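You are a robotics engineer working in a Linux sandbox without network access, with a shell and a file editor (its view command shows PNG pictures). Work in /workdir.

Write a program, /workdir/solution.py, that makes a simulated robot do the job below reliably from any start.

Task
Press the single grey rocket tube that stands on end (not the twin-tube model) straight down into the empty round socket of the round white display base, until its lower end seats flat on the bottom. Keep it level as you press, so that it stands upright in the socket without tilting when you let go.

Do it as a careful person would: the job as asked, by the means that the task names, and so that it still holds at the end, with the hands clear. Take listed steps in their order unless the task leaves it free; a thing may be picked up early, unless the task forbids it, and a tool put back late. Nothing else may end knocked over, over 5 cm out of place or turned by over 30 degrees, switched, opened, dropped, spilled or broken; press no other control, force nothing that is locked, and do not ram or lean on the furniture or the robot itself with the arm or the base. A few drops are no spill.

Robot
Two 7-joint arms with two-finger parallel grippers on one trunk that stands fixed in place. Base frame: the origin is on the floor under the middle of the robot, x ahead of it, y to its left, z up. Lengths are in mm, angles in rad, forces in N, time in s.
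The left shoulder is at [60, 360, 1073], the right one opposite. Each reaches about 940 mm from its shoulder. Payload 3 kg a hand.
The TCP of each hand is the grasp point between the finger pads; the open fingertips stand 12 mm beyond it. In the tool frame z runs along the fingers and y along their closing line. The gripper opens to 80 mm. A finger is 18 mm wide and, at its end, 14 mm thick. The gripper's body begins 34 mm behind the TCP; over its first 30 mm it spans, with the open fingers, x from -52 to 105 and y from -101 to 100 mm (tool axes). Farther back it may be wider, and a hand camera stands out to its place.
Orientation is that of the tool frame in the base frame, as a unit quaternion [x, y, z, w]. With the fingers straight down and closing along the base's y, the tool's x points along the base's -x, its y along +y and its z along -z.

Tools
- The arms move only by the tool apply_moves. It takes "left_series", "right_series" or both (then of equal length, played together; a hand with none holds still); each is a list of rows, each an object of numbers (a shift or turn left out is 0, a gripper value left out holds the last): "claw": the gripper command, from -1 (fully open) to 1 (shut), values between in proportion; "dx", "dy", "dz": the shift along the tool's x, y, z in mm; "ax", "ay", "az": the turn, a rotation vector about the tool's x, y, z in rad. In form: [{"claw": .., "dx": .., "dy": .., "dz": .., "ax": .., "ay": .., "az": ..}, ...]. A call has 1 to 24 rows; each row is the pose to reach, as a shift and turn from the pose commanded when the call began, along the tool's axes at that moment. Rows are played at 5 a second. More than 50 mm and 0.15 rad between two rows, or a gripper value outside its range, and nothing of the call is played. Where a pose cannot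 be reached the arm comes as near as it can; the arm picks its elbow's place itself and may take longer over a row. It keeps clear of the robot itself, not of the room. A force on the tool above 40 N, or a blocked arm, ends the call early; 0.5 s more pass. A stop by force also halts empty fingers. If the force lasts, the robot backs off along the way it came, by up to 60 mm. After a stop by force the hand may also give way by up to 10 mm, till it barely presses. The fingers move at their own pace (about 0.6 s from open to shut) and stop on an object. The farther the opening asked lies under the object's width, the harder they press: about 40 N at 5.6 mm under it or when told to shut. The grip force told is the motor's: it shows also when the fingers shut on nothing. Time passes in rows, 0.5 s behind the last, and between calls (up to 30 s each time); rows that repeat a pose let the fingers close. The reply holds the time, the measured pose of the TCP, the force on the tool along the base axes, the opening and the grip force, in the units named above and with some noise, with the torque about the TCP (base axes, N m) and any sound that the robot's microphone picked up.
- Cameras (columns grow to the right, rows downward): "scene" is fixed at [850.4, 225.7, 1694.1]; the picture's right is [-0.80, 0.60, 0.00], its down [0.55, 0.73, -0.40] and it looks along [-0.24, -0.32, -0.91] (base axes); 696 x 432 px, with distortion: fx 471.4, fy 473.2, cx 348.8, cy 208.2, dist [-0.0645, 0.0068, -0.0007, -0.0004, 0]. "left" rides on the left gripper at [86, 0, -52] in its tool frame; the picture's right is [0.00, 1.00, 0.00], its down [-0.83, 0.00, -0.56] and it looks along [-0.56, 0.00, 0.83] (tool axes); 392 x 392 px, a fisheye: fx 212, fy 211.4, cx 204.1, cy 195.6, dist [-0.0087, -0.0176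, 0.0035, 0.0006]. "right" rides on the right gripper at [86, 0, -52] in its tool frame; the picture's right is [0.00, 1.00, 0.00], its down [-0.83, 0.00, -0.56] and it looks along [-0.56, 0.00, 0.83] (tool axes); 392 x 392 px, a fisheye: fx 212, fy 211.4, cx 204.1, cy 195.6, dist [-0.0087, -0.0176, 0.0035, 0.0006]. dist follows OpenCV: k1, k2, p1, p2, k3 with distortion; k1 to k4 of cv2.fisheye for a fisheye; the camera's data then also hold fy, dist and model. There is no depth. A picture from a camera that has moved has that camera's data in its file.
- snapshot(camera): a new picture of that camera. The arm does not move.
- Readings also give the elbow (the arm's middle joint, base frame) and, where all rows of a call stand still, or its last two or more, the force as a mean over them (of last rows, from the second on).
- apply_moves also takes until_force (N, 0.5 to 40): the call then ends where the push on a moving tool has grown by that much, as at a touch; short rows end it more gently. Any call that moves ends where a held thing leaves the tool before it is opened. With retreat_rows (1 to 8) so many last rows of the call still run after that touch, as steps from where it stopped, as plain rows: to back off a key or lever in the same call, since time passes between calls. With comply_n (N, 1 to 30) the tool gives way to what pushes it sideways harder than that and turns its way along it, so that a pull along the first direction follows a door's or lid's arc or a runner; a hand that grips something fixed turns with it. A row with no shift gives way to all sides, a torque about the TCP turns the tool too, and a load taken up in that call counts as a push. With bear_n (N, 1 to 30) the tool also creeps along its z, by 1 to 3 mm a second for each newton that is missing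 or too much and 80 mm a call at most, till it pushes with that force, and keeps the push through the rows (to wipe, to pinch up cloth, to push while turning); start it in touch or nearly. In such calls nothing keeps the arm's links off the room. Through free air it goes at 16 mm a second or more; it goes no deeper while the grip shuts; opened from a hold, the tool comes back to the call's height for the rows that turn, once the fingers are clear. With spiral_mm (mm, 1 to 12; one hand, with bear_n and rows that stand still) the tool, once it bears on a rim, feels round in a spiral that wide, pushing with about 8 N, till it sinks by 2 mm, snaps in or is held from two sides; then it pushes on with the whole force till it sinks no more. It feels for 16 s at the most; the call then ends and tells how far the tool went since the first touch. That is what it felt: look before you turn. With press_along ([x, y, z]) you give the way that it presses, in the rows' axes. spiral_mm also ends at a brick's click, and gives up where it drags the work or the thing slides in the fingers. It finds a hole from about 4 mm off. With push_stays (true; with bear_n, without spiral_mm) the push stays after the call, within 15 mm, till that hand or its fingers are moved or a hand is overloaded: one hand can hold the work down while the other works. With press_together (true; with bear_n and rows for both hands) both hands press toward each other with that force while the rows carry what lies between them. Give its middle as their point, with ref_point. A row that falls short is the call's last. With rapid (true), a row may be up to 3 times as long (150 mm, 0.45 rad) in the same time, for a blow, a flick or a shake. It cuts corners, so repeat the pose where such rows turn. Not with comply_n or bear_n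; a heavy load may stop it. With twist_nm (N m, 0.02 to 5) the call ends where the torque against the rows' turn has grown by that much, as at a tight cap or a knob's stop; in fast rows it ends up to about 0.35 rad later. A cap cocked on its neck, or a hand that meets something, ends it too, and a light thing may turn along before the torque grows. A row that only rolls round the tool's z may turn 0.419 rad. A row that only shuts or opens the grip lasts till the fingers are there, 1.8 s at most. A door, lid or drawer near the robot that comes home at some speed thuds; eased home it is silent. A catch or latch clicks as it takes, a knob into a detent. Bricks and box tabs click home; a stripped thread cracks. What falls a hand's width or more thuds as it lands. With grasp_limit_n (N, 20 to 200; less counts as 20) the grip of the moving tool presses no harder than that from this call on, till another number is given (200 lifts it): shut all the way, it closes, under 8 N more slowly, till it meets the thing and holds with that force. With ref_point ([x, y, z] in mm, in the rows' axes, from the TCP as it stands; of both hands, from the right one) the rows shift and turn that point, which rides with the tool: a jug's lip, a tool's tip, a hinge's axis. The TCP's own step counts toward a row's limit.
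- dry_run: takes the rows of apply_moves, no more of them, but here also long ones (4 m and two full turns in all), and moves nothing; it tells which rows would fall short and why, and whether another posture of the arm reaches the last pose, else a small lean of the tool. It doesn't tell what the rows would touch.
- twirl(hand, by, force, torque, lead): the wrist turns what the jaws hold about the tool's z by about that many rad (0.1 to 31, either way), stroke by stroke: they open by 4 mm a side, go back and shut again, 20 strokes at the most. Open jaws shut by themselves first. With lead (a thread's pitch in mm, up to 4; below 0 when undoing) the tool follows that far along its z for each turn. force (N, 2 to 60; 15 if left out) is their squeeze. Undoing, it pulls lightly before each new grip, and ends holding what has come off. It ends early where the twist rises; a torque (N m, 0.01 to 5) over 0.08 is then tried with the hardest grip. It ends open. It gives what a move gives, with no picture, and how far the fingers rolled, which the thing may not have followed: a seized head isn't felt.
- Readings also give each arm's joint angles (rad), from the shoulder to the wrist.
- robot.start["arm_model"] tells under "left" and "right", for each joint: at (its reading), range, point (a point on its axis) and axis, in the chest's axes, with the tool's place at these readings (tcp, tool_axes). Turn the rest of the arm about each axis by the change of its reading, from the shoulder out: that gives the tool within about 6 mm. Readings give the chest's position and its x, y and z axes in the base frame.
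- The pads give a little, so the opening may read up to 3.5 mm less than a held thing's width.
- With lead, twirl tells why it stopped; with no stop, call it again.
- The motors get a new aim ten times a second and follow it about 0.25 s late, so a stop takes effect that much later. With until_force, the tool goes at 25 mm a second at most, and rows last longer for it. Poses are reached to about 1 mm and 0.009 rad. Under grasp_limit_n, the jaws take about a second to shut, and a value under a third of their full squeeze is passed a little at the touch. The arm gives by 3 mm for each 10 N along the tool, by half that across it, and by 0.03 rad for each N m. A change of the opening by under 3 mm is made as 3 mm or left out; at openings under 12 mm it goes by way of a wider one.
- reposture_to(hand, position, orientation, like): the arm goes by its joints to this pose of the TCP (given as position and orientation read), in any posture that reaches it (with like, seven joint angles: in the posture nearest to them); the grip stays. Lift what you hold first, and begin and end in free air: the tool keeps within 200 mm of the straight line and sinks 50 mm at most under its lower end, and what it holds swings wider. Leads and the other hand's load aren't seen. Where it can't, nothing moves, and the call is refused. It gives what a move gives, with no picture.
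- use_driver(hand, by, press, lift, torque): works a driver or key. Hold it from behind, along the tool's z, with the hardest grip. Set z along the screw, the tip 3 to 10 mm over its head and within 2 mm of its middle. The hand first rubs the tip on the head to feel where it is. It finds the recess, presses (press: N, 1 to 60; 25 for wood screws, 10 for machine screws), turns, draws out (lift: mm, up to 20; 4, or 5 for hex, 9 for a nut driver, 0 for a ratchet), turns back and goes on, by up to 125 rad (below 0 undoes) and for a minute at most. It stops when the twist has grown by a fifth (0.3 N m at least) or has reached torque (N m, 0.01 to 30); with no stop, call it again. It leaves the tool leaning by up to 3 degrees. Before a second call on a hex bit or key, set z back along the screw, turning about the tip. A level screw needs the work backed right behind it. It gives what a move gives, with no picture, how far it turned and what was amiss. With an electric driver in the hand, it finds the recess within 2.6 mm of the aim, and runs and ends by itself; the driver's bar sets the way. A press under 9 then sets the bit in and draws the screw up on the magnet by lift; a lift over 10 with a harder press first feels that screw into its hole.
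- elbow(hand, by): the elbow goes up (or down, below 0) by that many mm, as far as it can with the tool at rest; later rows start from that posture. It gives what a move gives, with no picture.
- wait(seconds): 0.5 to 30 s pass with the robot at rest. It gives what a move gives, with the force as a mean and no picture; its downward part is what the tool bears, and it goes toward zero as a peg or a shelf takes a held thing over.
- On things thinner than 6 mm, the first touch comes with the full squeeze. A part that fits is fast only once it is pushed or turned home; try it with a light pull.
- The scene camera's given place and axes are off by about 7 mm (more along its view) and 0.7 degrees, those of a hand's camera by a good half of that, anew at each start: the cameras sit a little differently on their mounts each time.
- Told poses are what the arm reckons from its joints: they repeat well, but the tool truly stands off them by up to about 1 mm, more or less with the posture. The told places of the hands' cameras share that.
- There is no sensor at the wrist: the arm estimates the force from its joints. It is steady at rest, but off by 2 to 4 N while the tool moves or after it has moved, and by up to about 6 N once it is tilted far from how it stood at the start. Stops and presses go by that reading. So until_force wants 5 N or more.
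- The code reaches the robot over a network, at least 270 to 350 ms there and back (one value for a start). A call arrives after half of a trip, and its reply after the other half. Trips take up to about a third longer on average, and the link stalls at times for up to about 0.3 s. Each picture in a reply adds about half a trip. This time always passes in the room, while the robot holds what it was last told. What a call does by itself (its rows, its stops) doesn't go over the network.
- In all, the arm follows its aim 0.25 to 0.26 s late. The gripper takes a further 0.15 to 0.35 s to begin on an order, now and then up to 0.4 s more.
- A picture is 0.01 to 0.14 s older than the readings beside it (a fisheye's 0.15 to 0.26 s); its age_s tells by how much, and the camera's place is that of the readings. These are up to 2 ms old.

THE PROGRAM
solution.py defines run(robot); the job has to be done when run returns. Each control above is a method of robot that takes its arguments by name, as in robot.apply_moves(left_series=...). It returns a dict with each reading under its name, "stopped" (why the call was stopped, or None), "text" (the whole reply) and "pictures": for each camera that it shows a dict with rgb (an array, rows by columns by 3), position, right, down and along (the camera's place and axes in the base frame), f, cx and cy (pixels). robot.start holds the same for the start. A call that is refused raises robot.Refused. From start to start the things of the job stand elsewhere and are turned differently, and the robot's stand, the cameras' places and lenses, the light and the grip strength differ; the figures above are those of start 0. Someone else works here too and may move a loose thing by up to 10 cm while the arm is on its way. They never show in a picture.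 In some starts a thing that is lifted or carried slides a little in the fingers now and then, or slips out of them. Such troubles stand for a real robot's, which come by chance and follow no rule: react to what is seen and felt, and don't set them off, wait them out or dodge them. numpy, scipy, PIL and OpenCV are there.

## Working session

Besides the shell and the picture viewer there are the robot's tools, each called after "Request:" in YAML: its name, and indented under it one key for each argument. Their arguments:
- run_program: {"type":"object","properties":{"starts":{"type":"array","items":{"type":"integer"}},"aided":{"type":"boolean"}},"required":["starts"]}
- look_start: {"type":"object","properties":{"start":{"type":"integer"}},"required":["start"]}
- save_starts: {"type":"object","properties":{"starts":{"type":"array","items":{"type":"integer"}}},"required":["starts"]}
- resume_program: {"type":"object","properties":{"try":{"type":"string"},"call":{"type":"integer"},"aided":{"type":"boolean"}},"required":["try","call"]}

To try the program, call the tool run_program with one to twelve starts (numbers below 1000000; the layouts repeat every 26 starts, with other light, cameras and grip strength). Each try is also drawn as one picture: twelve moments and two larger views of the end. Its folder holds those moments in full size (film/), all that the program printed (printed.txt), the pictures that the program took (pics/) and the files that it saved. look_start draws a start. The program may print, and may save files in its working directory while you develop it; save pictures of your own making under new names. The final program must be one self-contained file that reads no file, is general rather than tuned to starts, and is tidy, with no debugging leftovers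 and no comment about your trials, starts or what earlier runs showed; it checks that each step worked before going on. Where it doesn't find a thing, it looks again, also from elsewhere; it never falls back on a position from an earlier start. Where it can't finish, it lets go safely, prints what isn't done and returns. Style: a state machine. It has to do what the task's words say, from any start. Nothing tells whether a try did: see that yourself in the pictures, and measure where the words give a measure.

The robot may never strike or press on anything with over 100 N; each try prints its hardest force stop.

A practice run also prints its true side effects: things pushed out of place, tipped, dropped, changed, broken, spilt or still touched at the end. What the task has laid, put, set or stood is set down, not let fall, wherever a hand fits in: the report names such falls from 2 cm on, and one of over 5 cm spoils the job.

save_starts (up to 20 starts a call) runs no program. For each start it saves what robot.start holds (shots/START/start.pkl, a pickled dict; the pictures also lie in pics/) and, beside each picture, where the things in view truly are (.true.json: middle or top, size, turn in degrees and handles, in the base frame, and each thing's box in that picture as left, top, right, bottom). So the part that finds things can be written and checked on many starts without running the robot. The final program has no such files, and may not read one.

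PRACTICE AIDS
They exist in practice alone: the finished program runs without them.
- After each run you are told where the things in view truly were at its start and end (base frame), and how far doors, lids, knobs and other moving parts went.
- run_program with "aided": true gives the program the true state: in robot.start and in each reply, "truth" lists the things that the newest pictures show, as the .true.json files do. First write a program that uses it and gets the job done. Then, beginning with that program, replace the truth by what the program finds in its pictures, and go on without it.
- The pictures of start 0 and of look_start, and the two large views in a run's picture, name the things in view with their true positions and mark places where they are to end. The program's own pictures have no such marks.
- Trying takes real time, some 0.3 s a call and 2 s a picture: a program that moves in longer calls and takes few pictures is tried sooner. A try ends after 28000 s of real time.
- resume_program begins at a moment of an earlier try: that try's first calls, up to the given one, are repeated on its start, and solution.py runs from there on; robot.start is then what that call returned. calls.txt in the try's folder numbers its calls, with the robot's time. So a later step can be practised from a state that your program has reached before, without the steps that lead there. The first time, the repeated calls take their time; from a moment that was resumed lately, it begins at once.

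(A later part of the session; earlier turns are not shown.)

```bash
cd /workdir; awk '/STATE ALIGN/{p=1} /STATE VERIFY/{p=0} p' runs/010_start33/log.txt | cut -c1-140 | head -32; sed -n '/STATE GRIP/,/STATE APPROACH/p' runs/010_start24/log.txt | cut -c1-140 | head -24; for s in 27 29; do echo == $s; grep -B5 -A9 "STATE SET_DOWN" runs/008_start$s/log.txt | cut -c1-140; done
```

```text
[  42.1] STATE ALIGN right
[  43.9]    mv right 2 [804.7 -66.4 925.3] w 35.8 F [2.7, 2.1, 0.0] 
[  43.9]    track_tube [804.8 -67.1 826. ] lean 0.5 err [-1.  -0.6 -0.5] tilt 1 0.0s
[  45.8]    mv right 2 [811.4 -84.4 926.4] w 35.8 F [1.7, 3.7, 1.3] 
[  45.8]    track_tube [810.6 -84.5 826.8] lean 0.8 err [-0.6 -1.2 -0.7] tilt 1 0.0s
[  47.6]    mv right 2 [817.6 -99.9 927.2] w 35.8 F [2.9, 2.9, 0.5] 
[  47.6]    track_tube [ 816.5 -100.1  828. ] lean 0.9 err [-0.6 -0.8 -0.5] tilt 1 0.0s
[  49.2]    mv right 1 [817.4 -99.5 927.2] w 35.8 F [2.1, 3.2, -0.5] 
[  50.3]    mv right 1 [ 816.6 -100.3  927.1] w 35.8 F [1.2, 3.3, -0.3] 
[  51.4]    mv right 1 [ 816.6 -100.2  927.1] w 35.8 F [1.3, 3.3, -0.3] 
[  52.4]    mv right 1 [ 818.2 -100.5  927. ] w 35.8 F [1.2, 2.2, 0.3] 
[  53.5]    mv right 1 [ 817.7 -100.9  927. ] w 35.8 F [1.3, 2.8, 0.1] 
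[  54.5]    mv right 1 [817.  -99.9 926.7] w 35.8 F [1.1, 1.8, 0.0] 
[  55.6]    mv right 1 [817.  -99.9 926.8] w 35.8 F [1.1, 1.7, 0.2] 
[  56.6]    mv right 1 [ 817.6 -100.6  926.5] w 35.8 F [0.7, 2.0, -0.3] 
[  56.6] STATE PRESS right
[  60.2]    mv right 13 [ 817.9 -100.   907. ] w 35.8 F [0.6, 2.6, 3.5] stopped in row 13 (right hand): the force on the tool changed by as 
[  62.2]    mv right 6 [ 817.4 -100.5  906.9] w 35.8 F [-0.8, 1.4, 9.7] 
[  62.2] >>> The tube did not get to the socket's bottom; measuring again.
[  62.2] STATE CARRY right
[  63.5]    mv right 2 [ 818.1 -100.1  919.8] w 35.8 F [0.8, 1.9, -1.6] 
[  64.5]    mv right 1 [ 818.1 -100.2  926. ] w 35.8 F [0.9, 1.9, 0.0] 
[  64.5]    track_tube [ 817.3 -100.9  827.2] lean 0.9 err [-0.9 -1.4 -0.4] tilt 1 0.0s
[  64.5]    find_base None 0.0s
[  64.5]    find_base None 0.1s
[  66.6]    mv right 2 [ 822.6 -117.1  927.4] w 35.8 F [0.4, 3.9, 0.7] 
[  66.6]    track_tube [ 822.8 -118.1  827.7] lean 0.5 err [-0.8 -0.8 -0.8] tilt 1 0.0s
[  66.6]    find_base None 0.0s
[  66.6]    find_base None 0.1s
[  68.7]    mv right 2 [ 828.4 -134.9  925.8] w 35.8 F [0.8, 3.5, 1.0] 
[  68.7]    track_tube [ 827.9 -135.6  826.1] lean 0.7 err [-0.5 -1.2 -1.4] tilt 1 0.0s
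[  68.7]    find_base [ 816.8 -100.5  818.8] disc [ 794.8 -101.2  798.8] q 1.30 err [-0.2 -0.5 -1.2] [-0.2 -1.2] 0.0s
[  20.1] STATE GRIP right
[  23.8]    mv right 1 [739.2 -21.3 899.9] w 35.7 F [0.0, -0.9, -0.9] 
[  23.8]       q 0.70
[  23.8]    find_standing_tube [738.8 -21.3 800.2] lean 0.0 err [-1.2 -0.3 -0.3] tilt 0 0.0s
[  23.8] STATE CARRY right
[  25.6]    mv right 2 [739.1 -21.2 925.7] w 35.1 F [1.4, -0.7, 0.2] 
[  25.6]       q 0.63
[  25.6]    track_tube [739.  -21.9 800.5] lean 0.6 err [-1.6 -0.7 -1. ] tilt 0 1.3s
[  25.6]    find_base [ 816.6 -152.4  819.2] disc [ 819.7 -174.1  799.2] q 1.48 err [-0.4 -2.4 -0.8] [ 24.7 -24.1] 0.0s
[  25.6] STATE SET_DOWN right
[  25.6] >>> Setting the tube down to take it anew.
[  28.6]    mv right 1 [740.  -21.5 925.9] w 35.1 F [0.9, -1.2, 0.3] 
[  30.4]    mv right 4 [740.  -21.4 925.3] w 35.1 F [0.6, -0.4, 1.2] stopped in row 4 (right hand): the force on the tool changed by as muc
[  30.4]    track_tube [739.5 -21.7 799.6] lean 0.4 err [-1.9 -0.7 -0.9] tilt 0 0.0s
[  32.8]    mv right 1 [740.1 -21.4 925.2] w 79.8 F [0.7, -0.3, 0.9] 
[  32.8] STATE FIND_TUBE right
[  34.7]    mv right 5 [ 741.1  -21.9 1009.6] w 79.8 F [1.4, 0.6, -1.0] 
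[  36.1]    mv right 3 [ 648.9  -66.4 1009.7] w 79.8 F [3.1, 1.3, -0.4] 
[  36.1]       q 0.67
[  36.1]    find_standing_tube [738.6 -23.7 800.6] lean 0.0 err [-1.4 -1.7  1.1] tilt 0 0.2s
[  36.1] STATE APPROACH right
[  41.5] STATE GRIP right
[  45.2]    mv right 1 [739.1 -22.7 899.5] w 35.4 F [0.6, -0.6, 0.4] 
[  45.2]       q 0.67
== 27
[  25.4]    mv right 2 [780.   35.8 925.5] w 35.1 F [0.1, -2.2, -0.1] 
[  25.4]       q 0.75
[  25.4]    track_tube [780.6  35.6 799.3] lean 0.3 err [ 0.3 -0.4 -1.2] tilt 0 1.5s
[  25.4]    find_base None 0.0s
[  25.4]    find_base None 0.2s
[  25.4] STATE SET_DOWN right
[  25.4] >>> Setting the tube down to take it anew.
[  28.5]    mv right 1 [780.1  36.1 925.6] w 35.0 F [1.0, -1.3, -0.1] 
[  30.1]    mv right 3 [780.5  36.  925.5] w 35.0 F [0.5, -1.4, -0.3] stopped in row 3 (right hand): the force on the tool changed by as muc
[  30.1]    track_tube [780.6  35.6 799.2] lean 0.2 err [-0.5 -0.3 -1.3] tilt 0 0.0s
[  32.4]    mv right 1 [780.5  36.  925.5] w 80.0 F [0.5, -1.2, -0.5] 
[  32.4] STATE FIND_TUBE right
[  34.2]    mv right 5 [ 780.7   35.7 1009.8] w 80.0 F [0.4, 1.1, -0.6] 
[  35.6]    mv right 3 [ 693.1  -11.9 1010.3] w 80.0 F [3.6, 0.3, -0.2] 
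[  35.6]       q 0.74
== 29
[  24.1]    find_standing_tube [725.2 205.7 800.5] lean 0.0 err [ 0.2  0.7 -0. ] tilt 0 0.0s
[  24.1] STATE CARRY right
[  25.9]    mv right 2 [725.5 205.1 926.1] w 35.4 F [-1.6, -0.5, -0.6] 
[  25.9]       q 0.62
[  25.9]    track_tube [728.5 211.  795.6] lean 3.0 err [ 1.2  1.  -5. ] tilt 1 1.4s
[  25.9] STATE SET_DOWN right
[  25.9] >>> Setting the tube down to take it anew.
[  29.0]    mv right 2 [727.3 211.8 926.6] w 34.9 F [-0.1, -0.9, 1.7] 
[  30.7]    mv right 3 [727.4 212.1 926.6] w 34.9 F [-0.9, -0.8, -0.9] stopped in row 3 (right hand): the force on the tool changed by as mu
[  30.7]       q 0.57
[  30.7]    track_tube [727.7 210.8 795.8] lean 0.4 err [ 0.8  0.2 -4.7] tilt 3 1.4s
[  34.4]    mv right 1 [728.1 211.5 926.2] w 79.9 F [-0.9, 0.4, -1.8] 
[  34.4] STATE FIND_TUBE right
[  36.2]    mv right 5 [ 728.4  210.9 1010. ] w 79.9 F [-0.1, -0.6, -0.7] 
[  37.8]    mv right 3 [ 651.   146.2 1010.1] w 79.9 F [-2.2, -0.9, -0.4] 
```

```bash
cd /workdir/dev && ls && cat build.sh && cat p1_head.py p2_vision.py
```

```text
base.py
bias.py
build.sh
c1.py
c2.py
c3.py
data.py
e1.py
e2.py
e3.py
e4.py
logwrap.py
maps.pkl
maps2.pkl
maps3.pkl
p1_head.py
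p2_vision.py
p3_find.py
p3_old.py
p4_arm.py
p5_job.py
reach.py
rims.pkl
t1.py
t10.py
t11.py
t12.py
t13.py
t2.py
t3.py
t4.py
t5.py
t6.py
t7.py
t8.py
t9.py
vis0.py
vis1.py
x_centre.py
z3.py
#!/bin/bash
cd /workdir/dev; cat p1_head.py p2_vision.py p3_find.py p4_arm.py p5_job.py "$@" > ../solution.py; python -m py_compile ../solution.py && wc -l ../solution.py
"""Press the standing rocket tube into the socket of the round display base.

The tube and the base are found by matching their outlines in the pictures.
One hand takes the tube near its top with the gentlest grip, leaning by 45
degrees so that its camera sees the tube's whole length, carries it in short
stages, measures the socket from close by, and presses the tube in.

Lengths are in mm, angles in rad, forces in N; places are in the base frame.
"""

import math
from collections import Counter
from dataclasses import dataclass
from enum import Enum, auto

import cv2
import numpy as np
from scipy import ndimage
from scipy.spatial.transform import Rotation

UP = np.array([0.0, 0.0, 1.0])
FLAT = np.array([1.0, 1.0, 0.0])

# The bench, and the part of it that is searched.
BENCH_Z = 800.0
SEARCH_X = (450.0, 1000.0)
SEARCH_Y = (-400.0, 460.0)
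SEARCH_CELL = 2.5

# The tube: tapered at its foot, with a short spigot above its shoulder.
TUBE_R = 18.0
TUBE_FOOT_R = 17.2
TUBE_TAPER = 22.0
TUBE_SHOULDER = 119.0
TUBE_LENGTH = 125.0
SPIGOT_R = 16.5

# The base: a disc with a raised ring, the socket, off its middle.
DISC_R = 50.0
DISC_HEIGHT = 8.0
RIM_HEIGHT = 20.0
RIM_INNER_R = 19.3
RIM_OUTER_R = 22.5
SOCKET_OFFSET = 22.0
SOCKET_DEPTH = RIM_HEIGHT - DISC_HEIGHT
SOCKET_HIDES = 22.0   # so much of a seated tube's lower end is behind the ring

# The dark finger pads as the hand camera sees them, in tool axes.
PAD_HALF_WIDTH = 9.6
PAD_THICKNESS = 9.0
PAD_REAR_Z = -5.25
PAD_TIP_Z = 8.55
PALM_EDGE = np.array([31.0, 0.0, -34.0])   # the gripper's body hides what lies behind it

# How well a thing has to match a picture; less will do where other signs speak for it.
GOOD_TUBE, FAIR_TUBE = 0.47, 0.35
GOOD_BASE, FAIR_BASE = 1.15, 1.0

# The left arm; the right one mirrors it.
SHOULDER = np.array([60.0, 360.0, 1073.0])
PARK = np.array([380.0, 480.0, 1080.0])
LOOKOUTS = (np.array([470.0, 220.0, 1080.0]), PARK, np.array([560.0, 360.0, 1120.0]))
TILT = math.radians(45)   # of the working hand, outward from straight down
REACH = 905.0             # level distance from the shoulder, with the hand so tilted
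TRAVEL_Z = 1010.0         # from here up the hand passes over the standing tube
SIDESTEPS = (0.0, 60.0, -60.0)
MOVED_RADIUS = 130.0      # how far from its last place a thing is looked for

# Handling the tube, which is brittle.
GRIP_HEIGHT = 100.0       # above its foot
GRIP_FORCE = 20.0
TOUCH_FORCE = 6.0
PRESS_FORCE = 8.0
MAX_SLIDE = 8.0           # in the fingers, before it is taken anew
CARRY_Z = BENCH_Z + RIM_HEIGHT + 6.0   # of its foot: just clear of the rim
LONG_STAGE = 40.0
SHORT_STAGE = 18.0        # where a tube that has slid down would shove the base
AIM_ASIDE = 55.0          # from here the camera sees the whole rim beside the tube
NUDGES = ((0, 0), (0, 0), (2, 0), (-2, 0), (0, 2), (0, -2))   # after landings on the rim


def unit(v):
    return v / np.maximum(np.linalg.norm(v, axis=-1, keepdims=True), 1e-9)


def flat_distance(a, b):
    return np.linalg.norm((a - b)[..., :2], axis=-1)


def grid(*axes):
    """All combinations of the given values, one to a row."""
    return np.stack(np.meshgrid(*axes, indexing="ij"), -1).reshape(-1, len(axes))


def span(half, step):
    n = int(half / step)
    return np.arange(-n, n + 1) * step


# ---------------------------------------------------------------- outlines


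@dataclass
class Outline:
    """Points on a thing's edges, for one pose or (leading axes) for many.

    sign is 1 where the picture is brighter to the left of the tangent, -1
    where it is darker there, and 0 where it may be either.
    """

    points: np.ndarray
    tangents: np.ndarray
    sign: np.ndarray
    part: np.ndarray

    @staticmethod
    def piece(part, points, tangents, sign=0):
        n = points.shape[-2]
        return Outline(points, np.broadcast_to(tangents, points.shape),
                       np.full(n, sign), np.full(n, part))

    @staticmethod
    def join(pieces):
        return Outline(np.concatenate([p.points for p in pieces], -2),
                       np.concatenate([p.tangents for p in pieces], -2),
                       np.concatenate([p.sign for p in pieces]),
                       np.concatenate([p.part for p in pieces]))


def shares(n):
    return ((np.arange(n) + 0.5) / n)[:, None]


def facing(centre, axis, eye):
    """Axes across a round thing, the first toward the eye, and the eye's distance."""
    across = eye - centre
    across = across - axis * (across * axis).sum(-1, keepdims=True)
    near = unit(across)
    return near, np.cross(axis, near), np.linalg.norm(across, axis=-1, keepdims=True)


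def arc(part, centre, near, side, radius, half_angle, n, sign=0):
    a = half_angle * (2 * shares(n) - 1)
    return Outline.piece(part, centre + radius * (np.cos(a) * near + np.sin(a) * side),
                         np.cos(a) * side - np.sin(a) * near, sign)


def circle(part, centre, radius, n, sign=0):
    x, y, _ = np.eye(3)
    return arc(part, centre[..., None, :], x, y, radius, math.pi, n, sign)


def mouth_outline(rim, n=64):
    return circle("inner", rim, RIM_INNER_R, n, -1)


def rim_outline(rim, n=64):
    return Outline.join([mouth_outline(rim, n), circle("outer", rim, RIM_OUTER_R, n, 1)])


def disc_outline(centre, n=48):
    return circle("disc", centre + (DISC_HEIGHT - 1) * UP, DISC_R - 0.5, n)


def collar_outline(rim, eye):
    """The near half of the socket's ring, which stays in view round a seated tube."""
    rim = rim[..., None, :]
    near, side, _ = facing(rim, UP, eye)
    return Outline.join([arc("inner", rim, near, side, RIM_INNER_R, 1.4, 32, -1),
                         arc("outer", rim, near, side, RIM_OUTER_R, 1.4, 32, 1),
                         arc("root", rim - SOCKET_DEPTH * UP, near, side, RIM_OUTER_R, 1.2, 32)])


def tube_outline(foot, axis, eye, n=32, hidden=0.0):
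    """The tube's sides and ends as seen from `eye`, less its lowest `hidden` mm."""
    foot = foot[..., None, :]
    axis = np.broadcast_to(axis[..., None, :], foot.shape)
    near, side, distance = facing(foot, axis, eye)
    graze = np.arccos(np.minimum(TUBE_R / distance, 0.99))
    height = hidden + (TUBE_SHOULDER - hidden) * shares(n)
    radius = np.interp(height, [0, TUBE_TAPER], [TUBE_FOOT_R, TUBE_R])
    pieces = [
        Outline.piece(part, foot + height * axis
                      + radius * (np.cos(graze) * near + s * np.sin(graze) * side), axis)
        for part, s in (("side_a", 1), ("side_b", -1))]
    ends = [("shoulder", TUBE_SHOULDER, TUBE_R), ("top", TUBE_LENGTH, SPIGOT_R)]
    if not hidden:
        ends.append(("foot", 0.0, TUBE_FOOT_R))
    pieces += [arc(part, foot + z * axis, near, side, r, 0.85 * graze, 3 * n // 4)
               for part, z, r in ends]
    return Outline.join(pieces)


def pad_outline(tcp, axes, width):
    """The edges of both finger pads that face the hand camera."""
    a, rear, tip = PAD_HALF_WIDTH, PAD_REAR_Z, PAD_TIP_Z
    pieces = []
    for s in (1, -1):
        inner, outer = s * (width / 2 + 1), s * (width / 2 + PAD_THICKNESS)
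        corners = np.array([[a, inner, tip], [a, outer, tip], [a, outer, rear],
                            [-a, outer, rear], [-a, inner, rear]]) @ axes.T
        for p, q, n in zip(corners, corners[1:], (10, 12, 10, 6)):
            points = tcp[..., None, :] + p + (q - p) * (0.08 + 0.84 * shares(n))
            pieces.append(Outline.piece("pad", points, unit(q - p), s))
    return Outline.join(pieces)


# ---------------------------------------------------------------- pictures


class View:
    """A picture with its camera; matches outlines against its edges."""

    def __init__(self, picture, shift=0.0, palm=None):
        """`palm`: a point on the gripper body's edge, and that edge's direction."""
        self.picture = picture
        self.eye = np.asarray(picture["position"], float) + shift
        self.clear_side = np.zeros(3) if palm is None else np.cross(palm[0] - self.eye, palm[1])
        self.axes = np.array([picture[k] for k in ("right", "down", "along")], float)
        self.grey = cv2.GaussianBlur(picture["rgb"].astype(np.float32).mean(2), (0, 0), 0.6)
        self._slopes = {}

    def project(self, points):
        pic = self.picture
        x, y, z = np.moveaxis((points - self.eye) @ self.axes.T, -1, 0)
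        k = pic.get("dist", np.zeros(5))
        if pic.get("model") == "fisheye":
            r = np.hypot(x, y) + 1e-9
            t = np.arctan2(r, z)
            q = t * t
            gain = t * (1 + q * (k[0] + q * (k[1] + q * (k[2] + q * k[3])))) / r
            u, v = x * gain, y * gain
        else:
            x, y = x / z, y / z
            q = x * x + y * y
            gain = 1 + q * (k[0] + q * (k[1] + q * k[4]))
            u = x * gain + 2 * k[2] * x * y + k[3] * (q + 2 * x * x)
            v = y * gain + 2 * k[3] * x * y + k[2] * (q + 2 * y * y)
        return np.stack([pic["f"] * u + pic["cx"], pic.get("fy", pic["f"]) * v + pic["cy"]], -1)

    def sample(self, pixels):
        return ndimage.map_coordinates(self.grey, pixels.T[::-1], order=1, mode="nearest").T

    def pattern(self, points, percentile):
        """How much the shade changes along rows of points; near 0 on a plain face."""
        shade = np.log(self.sample(self.project(points)) + 15)
        return np.percentile(np.abs(np.diff(shade)), percentile)

    def trace(self, outline):
        """Pixels, edge normals and visibility of an outline's points."""
        pixels = self.project(outline.points)
        along = unit(self.project(outline.points + 0.2 * outline.tangents) - pixels)
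        size = np.array(self.grey.shape[::-1])
        inside = ((pixels > 1) & (pixels < size - 2)).all(-1)
        rays = outline.points - self.eye
        inside &= (rays @ self.axes[2] > 0) & (rays @ self.clear_side <= 0)
        return pixels, np.stack([along[..., 1], -along[..., 0]], -1), inside

    def agreement(self, outline, blur):
        """For each point, from -1 to 1: how well an edge runs along the outline."""
        if blur not in self._slopes:
            self._slopes[blur] = np.gradient(cv2.GaussianBlur(np.log(self.grey + 15), (0, 0), blur))
        pixels, normal, inside = self.trace(outline)
        col, row = np.moveaxis(np.round(pixels * inside[..., None]).astype(int), -1, 0)
        gy, gx = (g[row, col] for g in self._slopes[blur])
        across = gx * normal[..., 0] + gy * normal[..., 1]
        across = np.where(outline.sign == 0, np.abs(across), across * outline.sign)
        along = np.abs(gx * normal[..., 1] - gy * normal[..., 0])
        return inside * (across - along) / (np.hypot(gx, gy) + 0.02 / blur)

    def edges(self, outline, reach):
        """The strongest edge within `reach` pixels of each point, its normal and weight."""
        pixels, normal, inside = self.trace(outline)
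        offsets = span(reach + 1, 0.5)
        line = pixels[:, None] + offsets[:, None] * normal[:, None]
        along = (normal[:, ::-1] * [-1, 1])[:, None]
        profile = np.mean([self.sample(line + k * along) for k in (-1, 0, 1)], 0)
        slope, offsets = profile[:, 2:] - profile[:, :-2], offsets[1:-1]
        sign = outline.sign[:, None]
        slope = np.where(sign == 0, np.abs(slope), slope * sign)
        best = 1 + np.argmax(slope[:, 1:-1] * (1 - 0.3 * (offsets[1:-1] / reach) ** 2), 1)
        a, b, c = (slope[np.arange(len(best)), best + k] for k in (-1, 0, 1))
        shift = offsets[best] + 0.5 * np.clip(0.5 * (a - c) / np.minimum(a - 2 * b + c, -1e-3), -1, 1)
        is_peak = inside & (b > 0) & (b >= 0.98 * np.maximum(a, c))
        return pixels + shift[:, None] * normal, normal, is_peak * b * b / (b * b + 16)

    def fit(self, outline_of, start, sigma, expected=None, reaches=(5, 3, 2, 2)):
        """Move an outline onto the edges, held near `expected` by `sigma`.

        Returns the parameters and, for each part in view, the share that lies on edges.
        """
        x, sigma = np.array(start, float), np.array(sigma, float)
        expected = x.copy() if expected is None else expected
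        eye = np.eye(len(x))
        for reach in reaches:
            outline = outline_of(x)
            targets, normal, strength = self.edges(outline, reach)
            moved = self.project(outline_of(x + 0.01 * np.vstack([0 * x, eye * sigma])).points)
            misses = ((moved - targets) * normal).sum(-1)
            miss, slope = misses[0], (misses[1:] - misses[0]).T / 0.01
            step = np.zeros(len(x))
            for scale in np.geomspace(reach, max(0.5, reach / 6), 8):
                weight = 2 * strength / (1 + ((miss + slope @ step) / scale) ** 2) ** 2
                step = -np.linalg.solve(slope.T @ (slope * weight[:, None]) + eye,
                                        slope.T @ (weight * miss) + (x - expected) / sigma)
            x += step * sigma
        support = strength * (np.abs(miss + slope @ step) < 1.0)
        inside = self.trace(outline)[2]
        parts = {str(name): outline.part == name for name in np.unique(outline.part)}
        return x, {name: float(support[points & inside].mean())
                   for name, points in parts.items() if inside[points].mean() > 0.5}


def in_chunks(score, rows, size=4000):
    return np.concatenate([score(rows[i:i + size]) for i in range(0, len(rows), size)])


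def peaks(rows, scores, apart, count):
    """The best rows, each at least `apart` from the better ones."""
    scores, best = scores.copy(), []
    while len(best) < count and np.isfinite(scores.max()):
        best.append(rows[np.argmax(scores)])
        scores[np.linalg.norm(rows - best[-1], axis=1) < apart] = -np.inf
    return best
```

```bash
cd /workdir/dev && cat p3_find.py
```

```text
# ---------------------------------------------------------------- finding things


@dataclass
class Tube:
    foot: np.ndarray
    axis: np.ndarray

    @property
    def top(self):
        return self.foot + TUBE_LENGTH * self.axis

    @property
    def lean(self):
        return math.acos(min(1.0, self.axis[2]))


@dataclass
class Base:
    rim: np.ndarray    # middle of the socket's mouth
    disc: np.ndarray   # middle of the disc's underside

    @property
    def seat(self):
        return self.rim - SOCKET_DEPTH * UP

    def resting_place(self, foot):
        """The place nearest to `foot` where the tube stands safely, on the bench or the base."""
        on_bench = foot[2] < BENCH_Z + DISC_HEIGHT / 2
        in_socket = flat_distance(foot, self.rim) < 4 and foot[2] < self.rim[2] - 4
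        if on_bench or in_socket:
            return foot
        places = foot + grid(span(90, 2), span(90, 2), [0.0])
        from_disc = flat_distance(places, self.disc)
        beside_disc = from_disc > DISC_R + TUBE_R + 8
        beside_ring = flat_distance(places, self.rim) > RIM_OUTER_R + TUBE_R + 5
        places = places[beside_disc | (beside_ring & (from_disc < DISC_R - TUBE_R + 4))]
        return places[np.argmin(flat_distance(places, foot))]


def camera_offset(picture, tcp, axes, width):
    """How far a hand camera sits off its told place (tool axes), judged by the pads, or None."""
    view = View(picture)

    def pads(offset):
        return pad_outline(tcp - offset @ axes.T, axes, width)

    offsets = grid(*[span(14, 1.5)] * 3)
    best = offsets[np.argmax(in_chunks(lambda o: view.agreement(pads(o), 1.2).mean(-1), offsets))]
    offset, support = view.fit(pads, best, [4, 4, 4], np.zeros(3), (3, 2, 2))
    return offset if support.get("pad", 0.0) > 0.5 else None


def tube_score(view, feet, axes, blur, hidden=0.0):
    """How well tubes at these poses match the picture; both sides have to show."""
    outline = tube_outline(feet, axes, view.eye, 12, hidden)
    agreement = view.agreement(outline, blur)
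    part = {name: agreement[:, outline.part == name].mean(1) for name in np.unique(outline.part)}
    return (0.4 * np.minimum(part["side_a"], part["side_b"]) + 0.3 * part.get("foot", 0.0)
            + 0.15 * (part["shoulder"] + part["top"]))


def tube_quality(view, tube, support):
    """Up to 1: how fully a fitted tube lies on edges, less the pattern on its plain face."""
    sides = [support.get(name, 0.0) for name in ("side_a", "side_b")]
    ends = [support[name] for name in ("foot", "shoulder", "top") if name in support] or [0.0]
    near, side, _ = facing(tube.foot, tube.axis, view.eye)
    face = arc("face", tube.foot + np.linspace(27, 107, 18)[:, None, None] * tube.axis,
               near, side, TUBE_R, 0.8, 7)
    pattern = view.pattern(face.points.swapaxes(0, 1), 90)
    return (min(sides) + np.mean(sides) + 2 * np.mean(ends)) / 4 - pattern


def best_tube(view, fits, least=GOOD_TUBE):
    """The best of these pairs of a tube and its support, or None if none is good."""
    best = max(fits, key=lambda fit: tube_quality(view, *fit))
    return best[0] if tube_quality(view, *best) > least else None


def places_around(view, centre, radius):
    """Level places about two pixels apart round `centre`."""
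    step = np.linalg.norm(centre - view.eye) / 100
    return centre + grid(span(radius, step), span(radius, step), [0.0])


def guess_places(scene, hands):
    """Rough places of the socket's mouth and of the tube's foot, the likeliest first."""
    xs, ys = np.arange(*SEARCH_X, SEARCH_CELL), np.arange(*SEARCH_Y, SEARCH_CELL)
    places = grid(xs, ys, [BENCH_Z])
    steps = span(SOCKET_OFFSET + SEARCH_CELL, SEARCH_CELL)
    round_socket = np.abs(np.hypot(*np.meshgrid(steps, steps)) - SOCKET_OFFSET) < SEARCH_CELL

    def chart(score):
        return in_chunks(score, places).reshape(len(xs), len(ys))

    def votes(view, play):
        """Scores for base and tube, spread over the `play` cells that the camera may be off."""
        rims = chart(lambda p: view.agreement(rim_outline(p + RIM_HEIGHT * UP, 20), 0.6).mean(-1))
        discs = chart(lambda p: view.agreement(disc_outline(p, 32), 1.0).mean(-1))
        bases = rims + ndimage.maximum_filter(discs, footprint=round_socket)
        tubes = chart(lambda p: tube_score(view, p, UP, 1.0))
        return np.array([ndimage.maximum_filter(m, play).ravel() for m in (bases, tubes)])

    scores = votes(scene, 19) + sum(votes(view, 5) for view in hands)
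    scores[:, flat_distance(np.abs(places), SHOULDER) > REACH + 40] = -np.inf
    rims = peaks(places + RIM_HEIGHT * UP, scores[0], MOVED_RADIUS, 3)
    scores[1, flat_distance(places, rims[0]) < RIM_OUTER_R + TUBE_R] = -np.inf
    return rims, peaks(places, scores[1], MOVED_RADIUS, 3)


def fit_base(view, start):
    """The base whose socket's mouth lies near `start`, and how well it matches the picture."""
    rim, support = view.fit(rim_outline, start, [8, 8, 1], reaches=(3, 2, 2))
    discs = circle("middles", rim - RIM_HEIGHT * UP, SOCKET_OFFSET, 90).points
    disc_scores = view.agreement(disc_outline(discs), 1.2).mean(-1)
    base = Base(rim, discs[np.argmax(disc_scores)])
    around = np.array([circle("face", base.seat, r, 40).points for r in (34, 42, 50)])
    quality = (view.agreement(mouth_outline(rim), 0.8).mean() + support.get("outer", 0.0)
               + disc_scores.max() - 3 * view.pattern(around, 50))
    return base, quality


def find_base(view, near, radius):
    """The base with its socket within `radius` of `near` in a hand's view, or None."""
    rims = places_around(view, near * FLAT + (BENCH_Z + RIM_HEIGHT) * UP, radius)
    scores = in_chunks(lambda r: view.agreement(mouth_outline(r, 20), 1.0).mean(-1), rims)
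    base, quality = max((fit_base(view, start) for start in peaks(rims, scores, 8, 6)),
                        key=lambda fit: fit[1])
    return base if quality > (FAIR_BASE if flat_distance(base.rim, near) < 20 else GOOD_BASE) else None


def find_standing_tube(view, near, radius, hidden=0.0, least=GOOD_TUBE):
    """The upright tube within `radius` of `near` in a hand's view, or None."""
    feet = places_around(view, near, radius)
    scores = in_chunks(lambda f: tube_score(view, f, UP, 1.5, hidden), feet)
    fits = [view.fit(lambda f: tube_outline(f, UP, view.eye, hidden=hidden), start, [8, 8, 2])
            for start in peaks(feet, scores, 6, 12)]
    return best_tube(view, [(Tube(foot, UP), support) for foot, support in fits], least)


def track_tube(view, last, hidden=0.0):
    """The held tube, which may have slid or swung since it was at `last`, or None."""
    near, side, _ = facing(last.foot, last.axis, view.eye)
    moves = np.array([near, side, last.axis])

    def poses(x):
        """x: shift of the gripped end along `moves`, and of the foot against that end."""
        axis = unit(last.axis - x[..., 3:] @ moves[:2] / TUBE_LENGTH)
        return last.top + x[..., :3] @ moves - TUBE_LENGTH * axis, axis

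    def fit(start, sigma):
        x, support = view.fit(lambda x: tube_outline(*poses(x), view.eye, hidden=hidden),
                              start, sigma, np.zeros(5))
        return Tube(*poses(x)), support

    tube, support = fit(np.zeros(5), [0.3, 1, 3, 3, 3])
    if all(share > 0.45 for name, share in support.items() if name != "top"):
        return tube
    rows = grid(span(6, 3), span(2, 2), np.arange(-32, 13, 2), span(24, 4), span(24, 2))
    scores = in_chunks(lambda r: tube_score(view, *poses(r), 2.0, hidden), rows)
    return best_tube(view, [(tube, support)] + [fit(start, [2, 2, 30, 15, 15])
                                                for start in peaks(rows, scores, 5, 16)])


def is_seated(view, seat):
    """Whether the tube stands upright at `seat`, with the socket's ring round its foot."""
    tube = find_standing_tube(view, seat, 10, SOCKET_HIDES)
    if tube is None or abs(tube.foot[2] - seat[2]) > 4:
        return False
    rim, support = view.fit(lambda r: collar_outline(r, view.eye),
                            tube.foot + SOCKET_DEPTH * UP, [2, 2, 1], reaches=(4, 3, 2))
    return support.get("inner", 0.0) > 0.45 and flat_distance(rim, tube.foot) < 8
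```

```bash
cd /workdir/dev && cat p4_arm.py p5_job.py
```

```text
# ---------------------------------------------------------------- moving


class Setback(Exception):
    """A step did not work, and its state has no remedy of its own."""


def hand_axes(yaw, tilt):
    """Tool axes with the fingers leaning from straight down toward the heading `yaw`."""
    return Rotation.from_euler("yz", [-tilt, yaw]).as_matrix() @ np.diag([-1.0, 1.0, -1.0])


class Arm:
    """One arm with its gripper and its camera."""

    def __init__(self, robot, name):
        self.robot = robot
        self.name = name
        self.mirror = np.array([1.0, 1.0 if name == "left" else -1.0, 1.0])
        self.shoulder = SHOULDER * self.mirror
        self.camera_offsets = []
        self._read(robot.start)

    def _read(self, reply):
        self.tcp = np.array(reply[self.name + "_position"], float)
        self.axes = Rotation.from_quat(reply[self.name + "_orientation"]).as_matrix()
        self.width = reply[self.name + "_width"]

    def _play(self, rows, **options):
        reply = self.robot.apply_moves(**{self.name + "_series": rows}, **options)
        self._read(reply)
        return reply["stopped"]

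    def distance_to(self, place):
        return flat_distance(place, self.shoulder)

    def heading_to(self, place):
        """The level directions from the shoulder toward a place, and to the left of that."""
        out = unit((place - self.shoulder) * FLAT)
        return out, np.cross(UP, out)

    def axes_at(self, place):
        out, _ = self.heading_to(place)
        return hand_axes(math.atan2(out[1], out[0]), TILT)

    def pose_over(self, place, height, back=0.0, aside=0.0):
        """The working pose `height` above a place, drawn back and to the left of it."""
        out, left = self.heading_to(place)
        return place + height * UP - back * out + aside * left, self.axes_at(place)

    def move(self, tcp, axes, step, **options):
        """One straight move, by `step` mm a row; returns why it was stopped, or None."""
        shift = (tcp - self.tcp) @ self.axes
        turn = Rotation.from_matrix(self.axes.T @ axes).as_rotvec()
        count = min(24, math.ceil(max(1, np.linalg.norm(shift) / step, np.linalg.norm(turn) / 0.12)))
        rows = np.linspace(0, np.r_[shift, turn], count + 1)[1:].tolist()
        return self._play([dict(zip(("dx", "dy", "dz", "ax", "ay", "az"), row)) for row in rows],
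                          **options)

    def go(self, tcp, axes, step=40.0):
        """Move through free air, and make sure that the pose is reached."""
        for _ in range(3):
            stopped = self.move(tcp, axes, step)
            if stopped:
                raise Setback(stopped)
            if np.linalg.norm(tcp - self.tcp) < 2.5:
                return
        raise Setback(f"the {self.name} arm does not reach its aim")

    def rise(self):
        if self.tcp[2] < TRAVEL_Z - 5:
            self.go(self.tcp * FLAT + TRAVEL_Z * UP, self.axes, 20.0)

    def stand_by(self, place=PARK):
        """Go out of the way, with the fingers down and the camera facing the bench."""
        if np.linalg.norm(place * self.mirror - self.tcp) > 5:
            self.rise()
            self.go(place * self.mirror, hand_axes(0.0, 0.0))

    def shut(self):
        self._play([{"claw": 1.0}], grasp_limit_n=GRIP_FORCE)

    def open(self):
        for _ in range(3):
            if self.is_open:
                return
            self._play([{"claw": -1.0}])
        raise Setback(f"the {self.name} gripper does not open")

    @property
    def is_open(self):
        return self.width > 75

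    @property
    def has_tube(self):
        return 2 * SPIGOT_R - 5 < self.width < 2 * TUBE_R + 3

    def look(self):
        """A new view from the hand; the first ones with open fingers also place the camera."""
        picture = self.robot.snapshot(camera=self.name)["pictures"][self.name]
        if self.is_open and len(self.camera_offsets) < 5:
            offset = camera_offset(picture, self.tcp, self.axes, self.width)
            if offset is not None:
                self.camera_offsets.append(offset)
        offset = np.median(self.camera_offsets or [np.zeros(3)], 0)
        palm = self.tcp + self.axes @ PALM_EDGE, self.axes[:, 1]
        return View(picture, self.axes @ offset, palm)

    def look_over(self, place, aside):
        """A view of a place on the bench from the travelling height."""
        self.rise()
        self.go(*self.pose_over(place, TRAVEL_Z - place[2], 100.0, aside))
        return self.look()


class Hold:
    """The tube in an arm's fingers."""

    def __init__(self, arm, tube):
        self.arm = arm
        self._note(tube)
        self._first_foot, self._first_width = self._foot, arm.width

    def _note(self, tube):
        self._foot = (tube.foot - self.arm.tcp) @ self.arm.axes
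        self._axis = tube.axis @ self.arm.axes

    @property
    def tube(self):
        return Tube(self.arm.tcp + self.arm.axes @ self._foot, self.arm.axes @ self._axis)

    @property
    def has_slid(self):
        return (np.linalg.norm(self._foot - self._first_foot) > MAX_SLIDE
                or self.arm.width < self._first_width - 0.8)

    def look(self, hidden=0.0):
        """A new view and the tube as it shows there; takes note of any slide."""
        if not self.arm.has_tube:
            raise Setback("the tube has slipped out of the fingers")
        view, expected = self.arm.look(), self.tube
        seen = track_tube(view, expected, hidden) or expected
        if np.linalg.norm([seen.foot - expected.foot, seen.top - expected.top], axis=1).max() > 2.5:
            self._note(seen)
        return view, seen

    def move_upright(self, foot, step):
        axes = self.arm.axes_at(foot)
        axes = Rotation.from_rotvec(np.cross(axes @ self._axis, UP)).as_matrix() @ axes
        self.arm.go(foot - axes @ self._foot, axes, step)

    def carry_toward(self, goal, base):
        """One stage: up to the carrying height if the tube is lower, else toward the goal."""
        foot = self.tube.foot
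        near_base = flat_distance(foot, base.disc) < DISC_R + TUBE_R + LONG_STAGE
        stage = 0.0 if foot[2] < CARRY_Z - 3 else SHORT_STAGE if near_base else LONG_STAGE
        foot = foot + min(stage, flat_distance(goal, foot)) * unit((goal - foot) * FLAT)
        self.move_upright(foot * FLAT + CARRY_Z * UP, 14.0)

    def is_over(self, place):
        return flat_distance(self.tube.foot, place) < 4

    def centre_over(self, place):
        """Small corrections, repeated because the joints stick and then jump."""
        for _ in range(12):
            miss = (place - self.tube.foot) * FLAT
            if np.linalg.norm(miss) < 0.5:
                return
            self.arm.go(self.arm.tcp + 0.7 * miss, self.arm.axes, 2.0)

    def lower(self, floor, force, step=2.0):
        """Lower the foot to just under the height `floor`; tells whether it met something."""
        drop = max(self.tube.foot[2] - floor, 0.0) + 6
        return bool(self.arm.move(self.arm.tcp - drop * UP, self.arm.axes, step, until_force=force))


# ---------------------------------------------------------------- the job


class State(Enum):
    SURVEY = auto()
    FIND_BASE = auto()
    FIND_TUBE = auto()
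    APPROACH = auto()
    GRIP = auto()
    CARRY = auto()
    ALIGN = auto()
    PRESS = auto()
    VERIFY = auto()
    CLEAR = auto()
    SET_DOWN = auto()
    RECOVER = auto()
    GIVE_UP = auto()
    END = auto()


MAX_VISITS = {State.RECOVER: 5, State.GRIP: 8, State.PRESS: 8}
MAX_OTHER_VISITS = 20
MAX_STAGES = 50


class Job:
    """The state machine; each state is the method of its name and returns the next state."""

    def __init__(self, robot):
        self.robot = robot
        self.arms = [Arm(robot, "left"), Arm(robot, "right")]
        self.arm, self.idle_arm = self.arms
        self.visits = Counter()
        self.rim_guesses, self.foot_guesses = [], []
        self.base = None
        self.tube = None      # as it last stood
        self.hold = None
        self.aim_side = 1.0   # the socket is measured from its left (1) or right (-1)
        self.target = None    # where the tube's foot goes down
        self.misses = 0

    def run(self):
        state = State.SURVEY
        while state is not State.END:
            self.visits[state] += 1
            if self.visits[state] > MAX_VISITS.get(state, MAX_OTHER_VISITS):
                state = State.GIVE_UP
            try:
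                state = getattr(self, state.name.lower())()
            except (Setback, self.robot.Refused) as problem:
                print(f"{state.name}: {problem}")
                state = State.END if state in (State.CLEAR, State.GIVE_UP) else State.RECOVER

    # ---- states

    def survey(self):
        """Guess where the base and the tube stand; from new lookouts if it is done again."""
        repeats = self.visits[State.SURVEY] - 1
        if repeats:
            for arm in (self.arm, self.idle_arm):
                arm.stand_by(LOOKOUTS[(repeats - 1) % len(LOOKOUTS)])
        scene = View(self.robot.snapshot(camera="scene")["pictures"]["scene"])
        self.rim_guesses, self.foot_guesses = guess_places(scene, [arm.look() for arm in self.arms])
        if self.tube:
            self.foot_guesses.append(self.tube.foot)
        return State.FIND_BASE

    def find_base(self):
        """Make sure of the base and its empty socket from close by."""
        for guess in self.rim_guesses:
            self.choose_arm(guess, self.foot_guesses[0])
            for aside in SIDESTEPS:
                base = find_base(self.arm.look_over(guess, aside), guess, MOVED_RADIUS)
                if base:
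                    self.base = base
                    return State.FIND_TUBE
        if self.base and self.tube and flat_distance(self.tube.foot, self.base.seat) < 6:
            return State.VERIFY
        raise Setback("the base with its empty socket is not in sight")

    def find_tube(self):
        """Make sure of the standing tube from close by."""
        for guess in self.foot_guesses:
            self.choose_arm(guess, self.base.rim)
            for aside in SIDESTEPS:
                tube = find_standing_tube(self.arm.look_over(guess, aside), guess, MOVED_RADIUS)
                if tube:
                    self.note_standing(tube.foot)
                    in_front = flat_distance(tube.foot, guess) < 30
                    return State.APPROACH if in_front else State.FIND_TUBE
        raise Setback("the standing tube is not in sight")

    def approach(self):
        """Bring the open fingers round the tube's upper end, looking at every stop."""
        for back, above in ((50.0, 40.0), (0.0, 0.0), (0.0, 0.0), (0.0, 0.0)):
            self.arm.go(*self.arm.pose_over(self.tube.foot, GRIP_HEIGHT + above, back), 15.0)
            tube = find_standing_tube(self.arm.look(), self.tube.foot, 20)
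            if tube is None:
                break
            self.note_standing(tube.foot)
            if np.linalg.norm(tube.foot + GRIP_HEIGHT * UP - self.arm.tcp) < 2:
                return State.GRIP
        print("The tube is not where it was; looking for it again.")
        return State.FIND_TUBE

    def grip(self):
        """Shut the fingers gently, and see how the tube sits in them."""
        self.arm.shut()
        tube = None
        if self.arm.has_tube:
            tube = find_standing_tube(self.arm.look(), self.tube.foot, 8, least=FAIR_TUBE)
        if tube is None:
            print("The grip did not take.")
            self.let_go()
            return State.FIND_TUBE
        self.hold = Hold(self.arm, tube)
        _, left = self.arm.heading_to(self.base.rim)
        self.aim_side = math.copysign(1.0, (tube.foot - self.base.rim) @ left)
        return State.CARRY

    def carry(self):
        """Take the tube beside the socket, and measure its foot and the rim in one view."""
        sides_tried = 0
        for _ in range(MAX_STAGES):
            out, left = self.arm.heading_to(self.base.rim)
            goal = self.base.rim + self.aim_side * AIM_ASIDE * left
            self.hold.carry_toward(goal, self.base)
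            view, seen = self.hold.look()
            base_in_view = flat_distance(seen.foot, self.base.rim) < 200 and self.follow_base(view)
            if self.hold.has_slid or self.is_for_idle_arm(seen.foot):
                return State.SET_DOWN
            if not self.hold.is_over(goal):
                continue
            if not base_in_view:
                sides_tried += 1
                self.aim_side *= -1
                if sides_tried == 2:
                    break
            elif flat_distance(self.base.rim, goal) < AIM_ASIDE + 10:
                nudge = NUDGES[self.misses % len(NUDGES)] @ np.array([out, left])
                self.target = self.hold.tube.foot + (self.base.rim - seen.foot) + nudge
                return State.ALIGN
        raise Setback("the socket is not in sight")

    def align(self):
        """Bring the upright tube exactly over the socket."""
        for _ in range(MAX_STAGES):
            self.hold.carry_toward(self.target, self.base)
            self.hold.look()
            if self.hold.has_slid:
                return State.SET_DOWN
            if self.hold.is_over(self.target):
                self.hold.centre_over(self.target)
                return State.PRESS
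        raise Setback("the tube does not get over the socket")

    def press(self):
        """Press the tube straight down; let go only if it is stopped at the socket's bottom."""
        seat = self.base.seat
        touched = self.hold.lower(seat[2], TOUCH_FORCE)
        if touched and self.hold.tube.foot[2] > seat[2] + 4:
            self.hold.look(SOCKET_HIDES)
        if touched and self.hold.tube.foot[2] < self.base.rim[2] - 3:
            touched = self.hold.lower(seat[2], PRESS_FORCE, 1.0)
        if touched and self.arm.has_tube and abs(self.hold.tube.foot[2] - seat[2]) < 4:
            self.let_go()
            return State.VERIFY
        print("The tube did not get to the socket's bottom; measuring again.")
        self.misses += 1
        self.aim_side *= -1
        return State.CARRY

    def verify(self):
        """Draw the hand back, and see that the tube stands in the socket by itself."""
        for aside in SIDESTEPS:
            self.arm.go(*self.arm.pose_over(self.base.seat, GRIP_HEIGHT + 65, 60.0, aside), 15.0)
            if is_seated(self.arm.look(), self.base.seat):
                return State.CLEAR
        print("The tube does not stand in the socket; taking it again.")
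        return State.FIND_TUBE

    def clear(self):
        print("Done: the tube stands upright on the bottom of the socket.")
        self.arm.stand_by()
        return State.END

    def set_down(self):
        """Stand the tube nearby, to take it anew after a slide or with the other hand."""
        print("Setting the tube down to take it anew.")
        self.stand_tube(self.base.resting_place(self.hold.tube.foot))
        return State.FIND_TUBE

    def recover(self):
        """Put a held tube back where it was taken, and begin again."""
        if self.hold and self.arm.has_tube:
            self.stand_tube(self.tube.foot)
        self.let_go()
        return State.SURVEY

    def give_up(self):
        print("Not done: the tube could not be seated in the socket.")
        if self.hold and self.arm.has_tube:
            try:
                self.stand_tube(self.base.resting_place(self.hold.tube.foot))
            except Setback:
                self.hold.lower(BENCH_Z, TOUCH_FORCE)
        self.let_go()
        self.arm.stand_by()
        return State.END

    # ---- shared steps

    def choose_arm(self, place, other_place):
        """Work with an arm that reaches `place`, and the other place too if it can."""
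        def strain(arm):
            distance = arm.distance_to(place)
            return max(distance, REACH), max(distance, arm.distance_to(other_place))

        self.arm, self.idle_arm = sorted(self.arms, key=strain)
        self.idle_arm.stand_by()

    def is_for_idle_arm(self, foot):
        """Whether the socket is too far for the working arm, and the other can take over."""
        to_rim = self.arm.distance_to(self.base.rim)
        return (to_rim > max(REACH, self.idle_arm.distance_to(self.base.rim))
                and self.idle_arm.distance_to(foot) < REACH - 10)

    def note_standing(self, foot):
        self.tube = Tube(foot, UP)
        self.foot_guesses = [foot]

    def follow_base(self, view):
        """Take the base's place from this view; tells whether it shows there."""
        base = find_base(view, self.base.rim, 15) or find_base(view, self.base.rim, MOVED_RADIUS)
        if base is None:
            return False
        if flat_distance(base.rim, self.base.rim) < 15:   # the earlier view shows the disc better
            base.disc = self.base.disc + base.rim - self.base.rim
        self.base = base
        return True

    def stand_tube(self, place):
        """Carry the tube to a place, lower it by touch until it is upright, and let go."""
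        for _ in range(MAX_STAGES):
            if self.hold.is_over(place):
                break
            self.hold.carry_toward(place, self.base)
            self.hold.look()
            if self.hold.has_slid:
                place = self.base.resting_place(self.hold.tube.foot)
        for _ in range(3):
            self.hold.move_upright(self.hold.tube.foot, 5.0)
            touched = self.hold.lower(BENCH_Z, TOUCH_FORCE)
            _, seen = self.hold.look()
            if touched and seen.lean < math.radians(3):
                break
        self.let_go()

    def let_go(self):
        """Open the fingers; if they are shut on nothing, only above the things."""
        if self.hold:
            self.note_standing(self.hold.tube.foot)
            self.hold = None
        if self.arm.width < TUBE_R:
            self.arm.rise()
        self.arm.open()


def run(robot):
    Job(robot).run()
```

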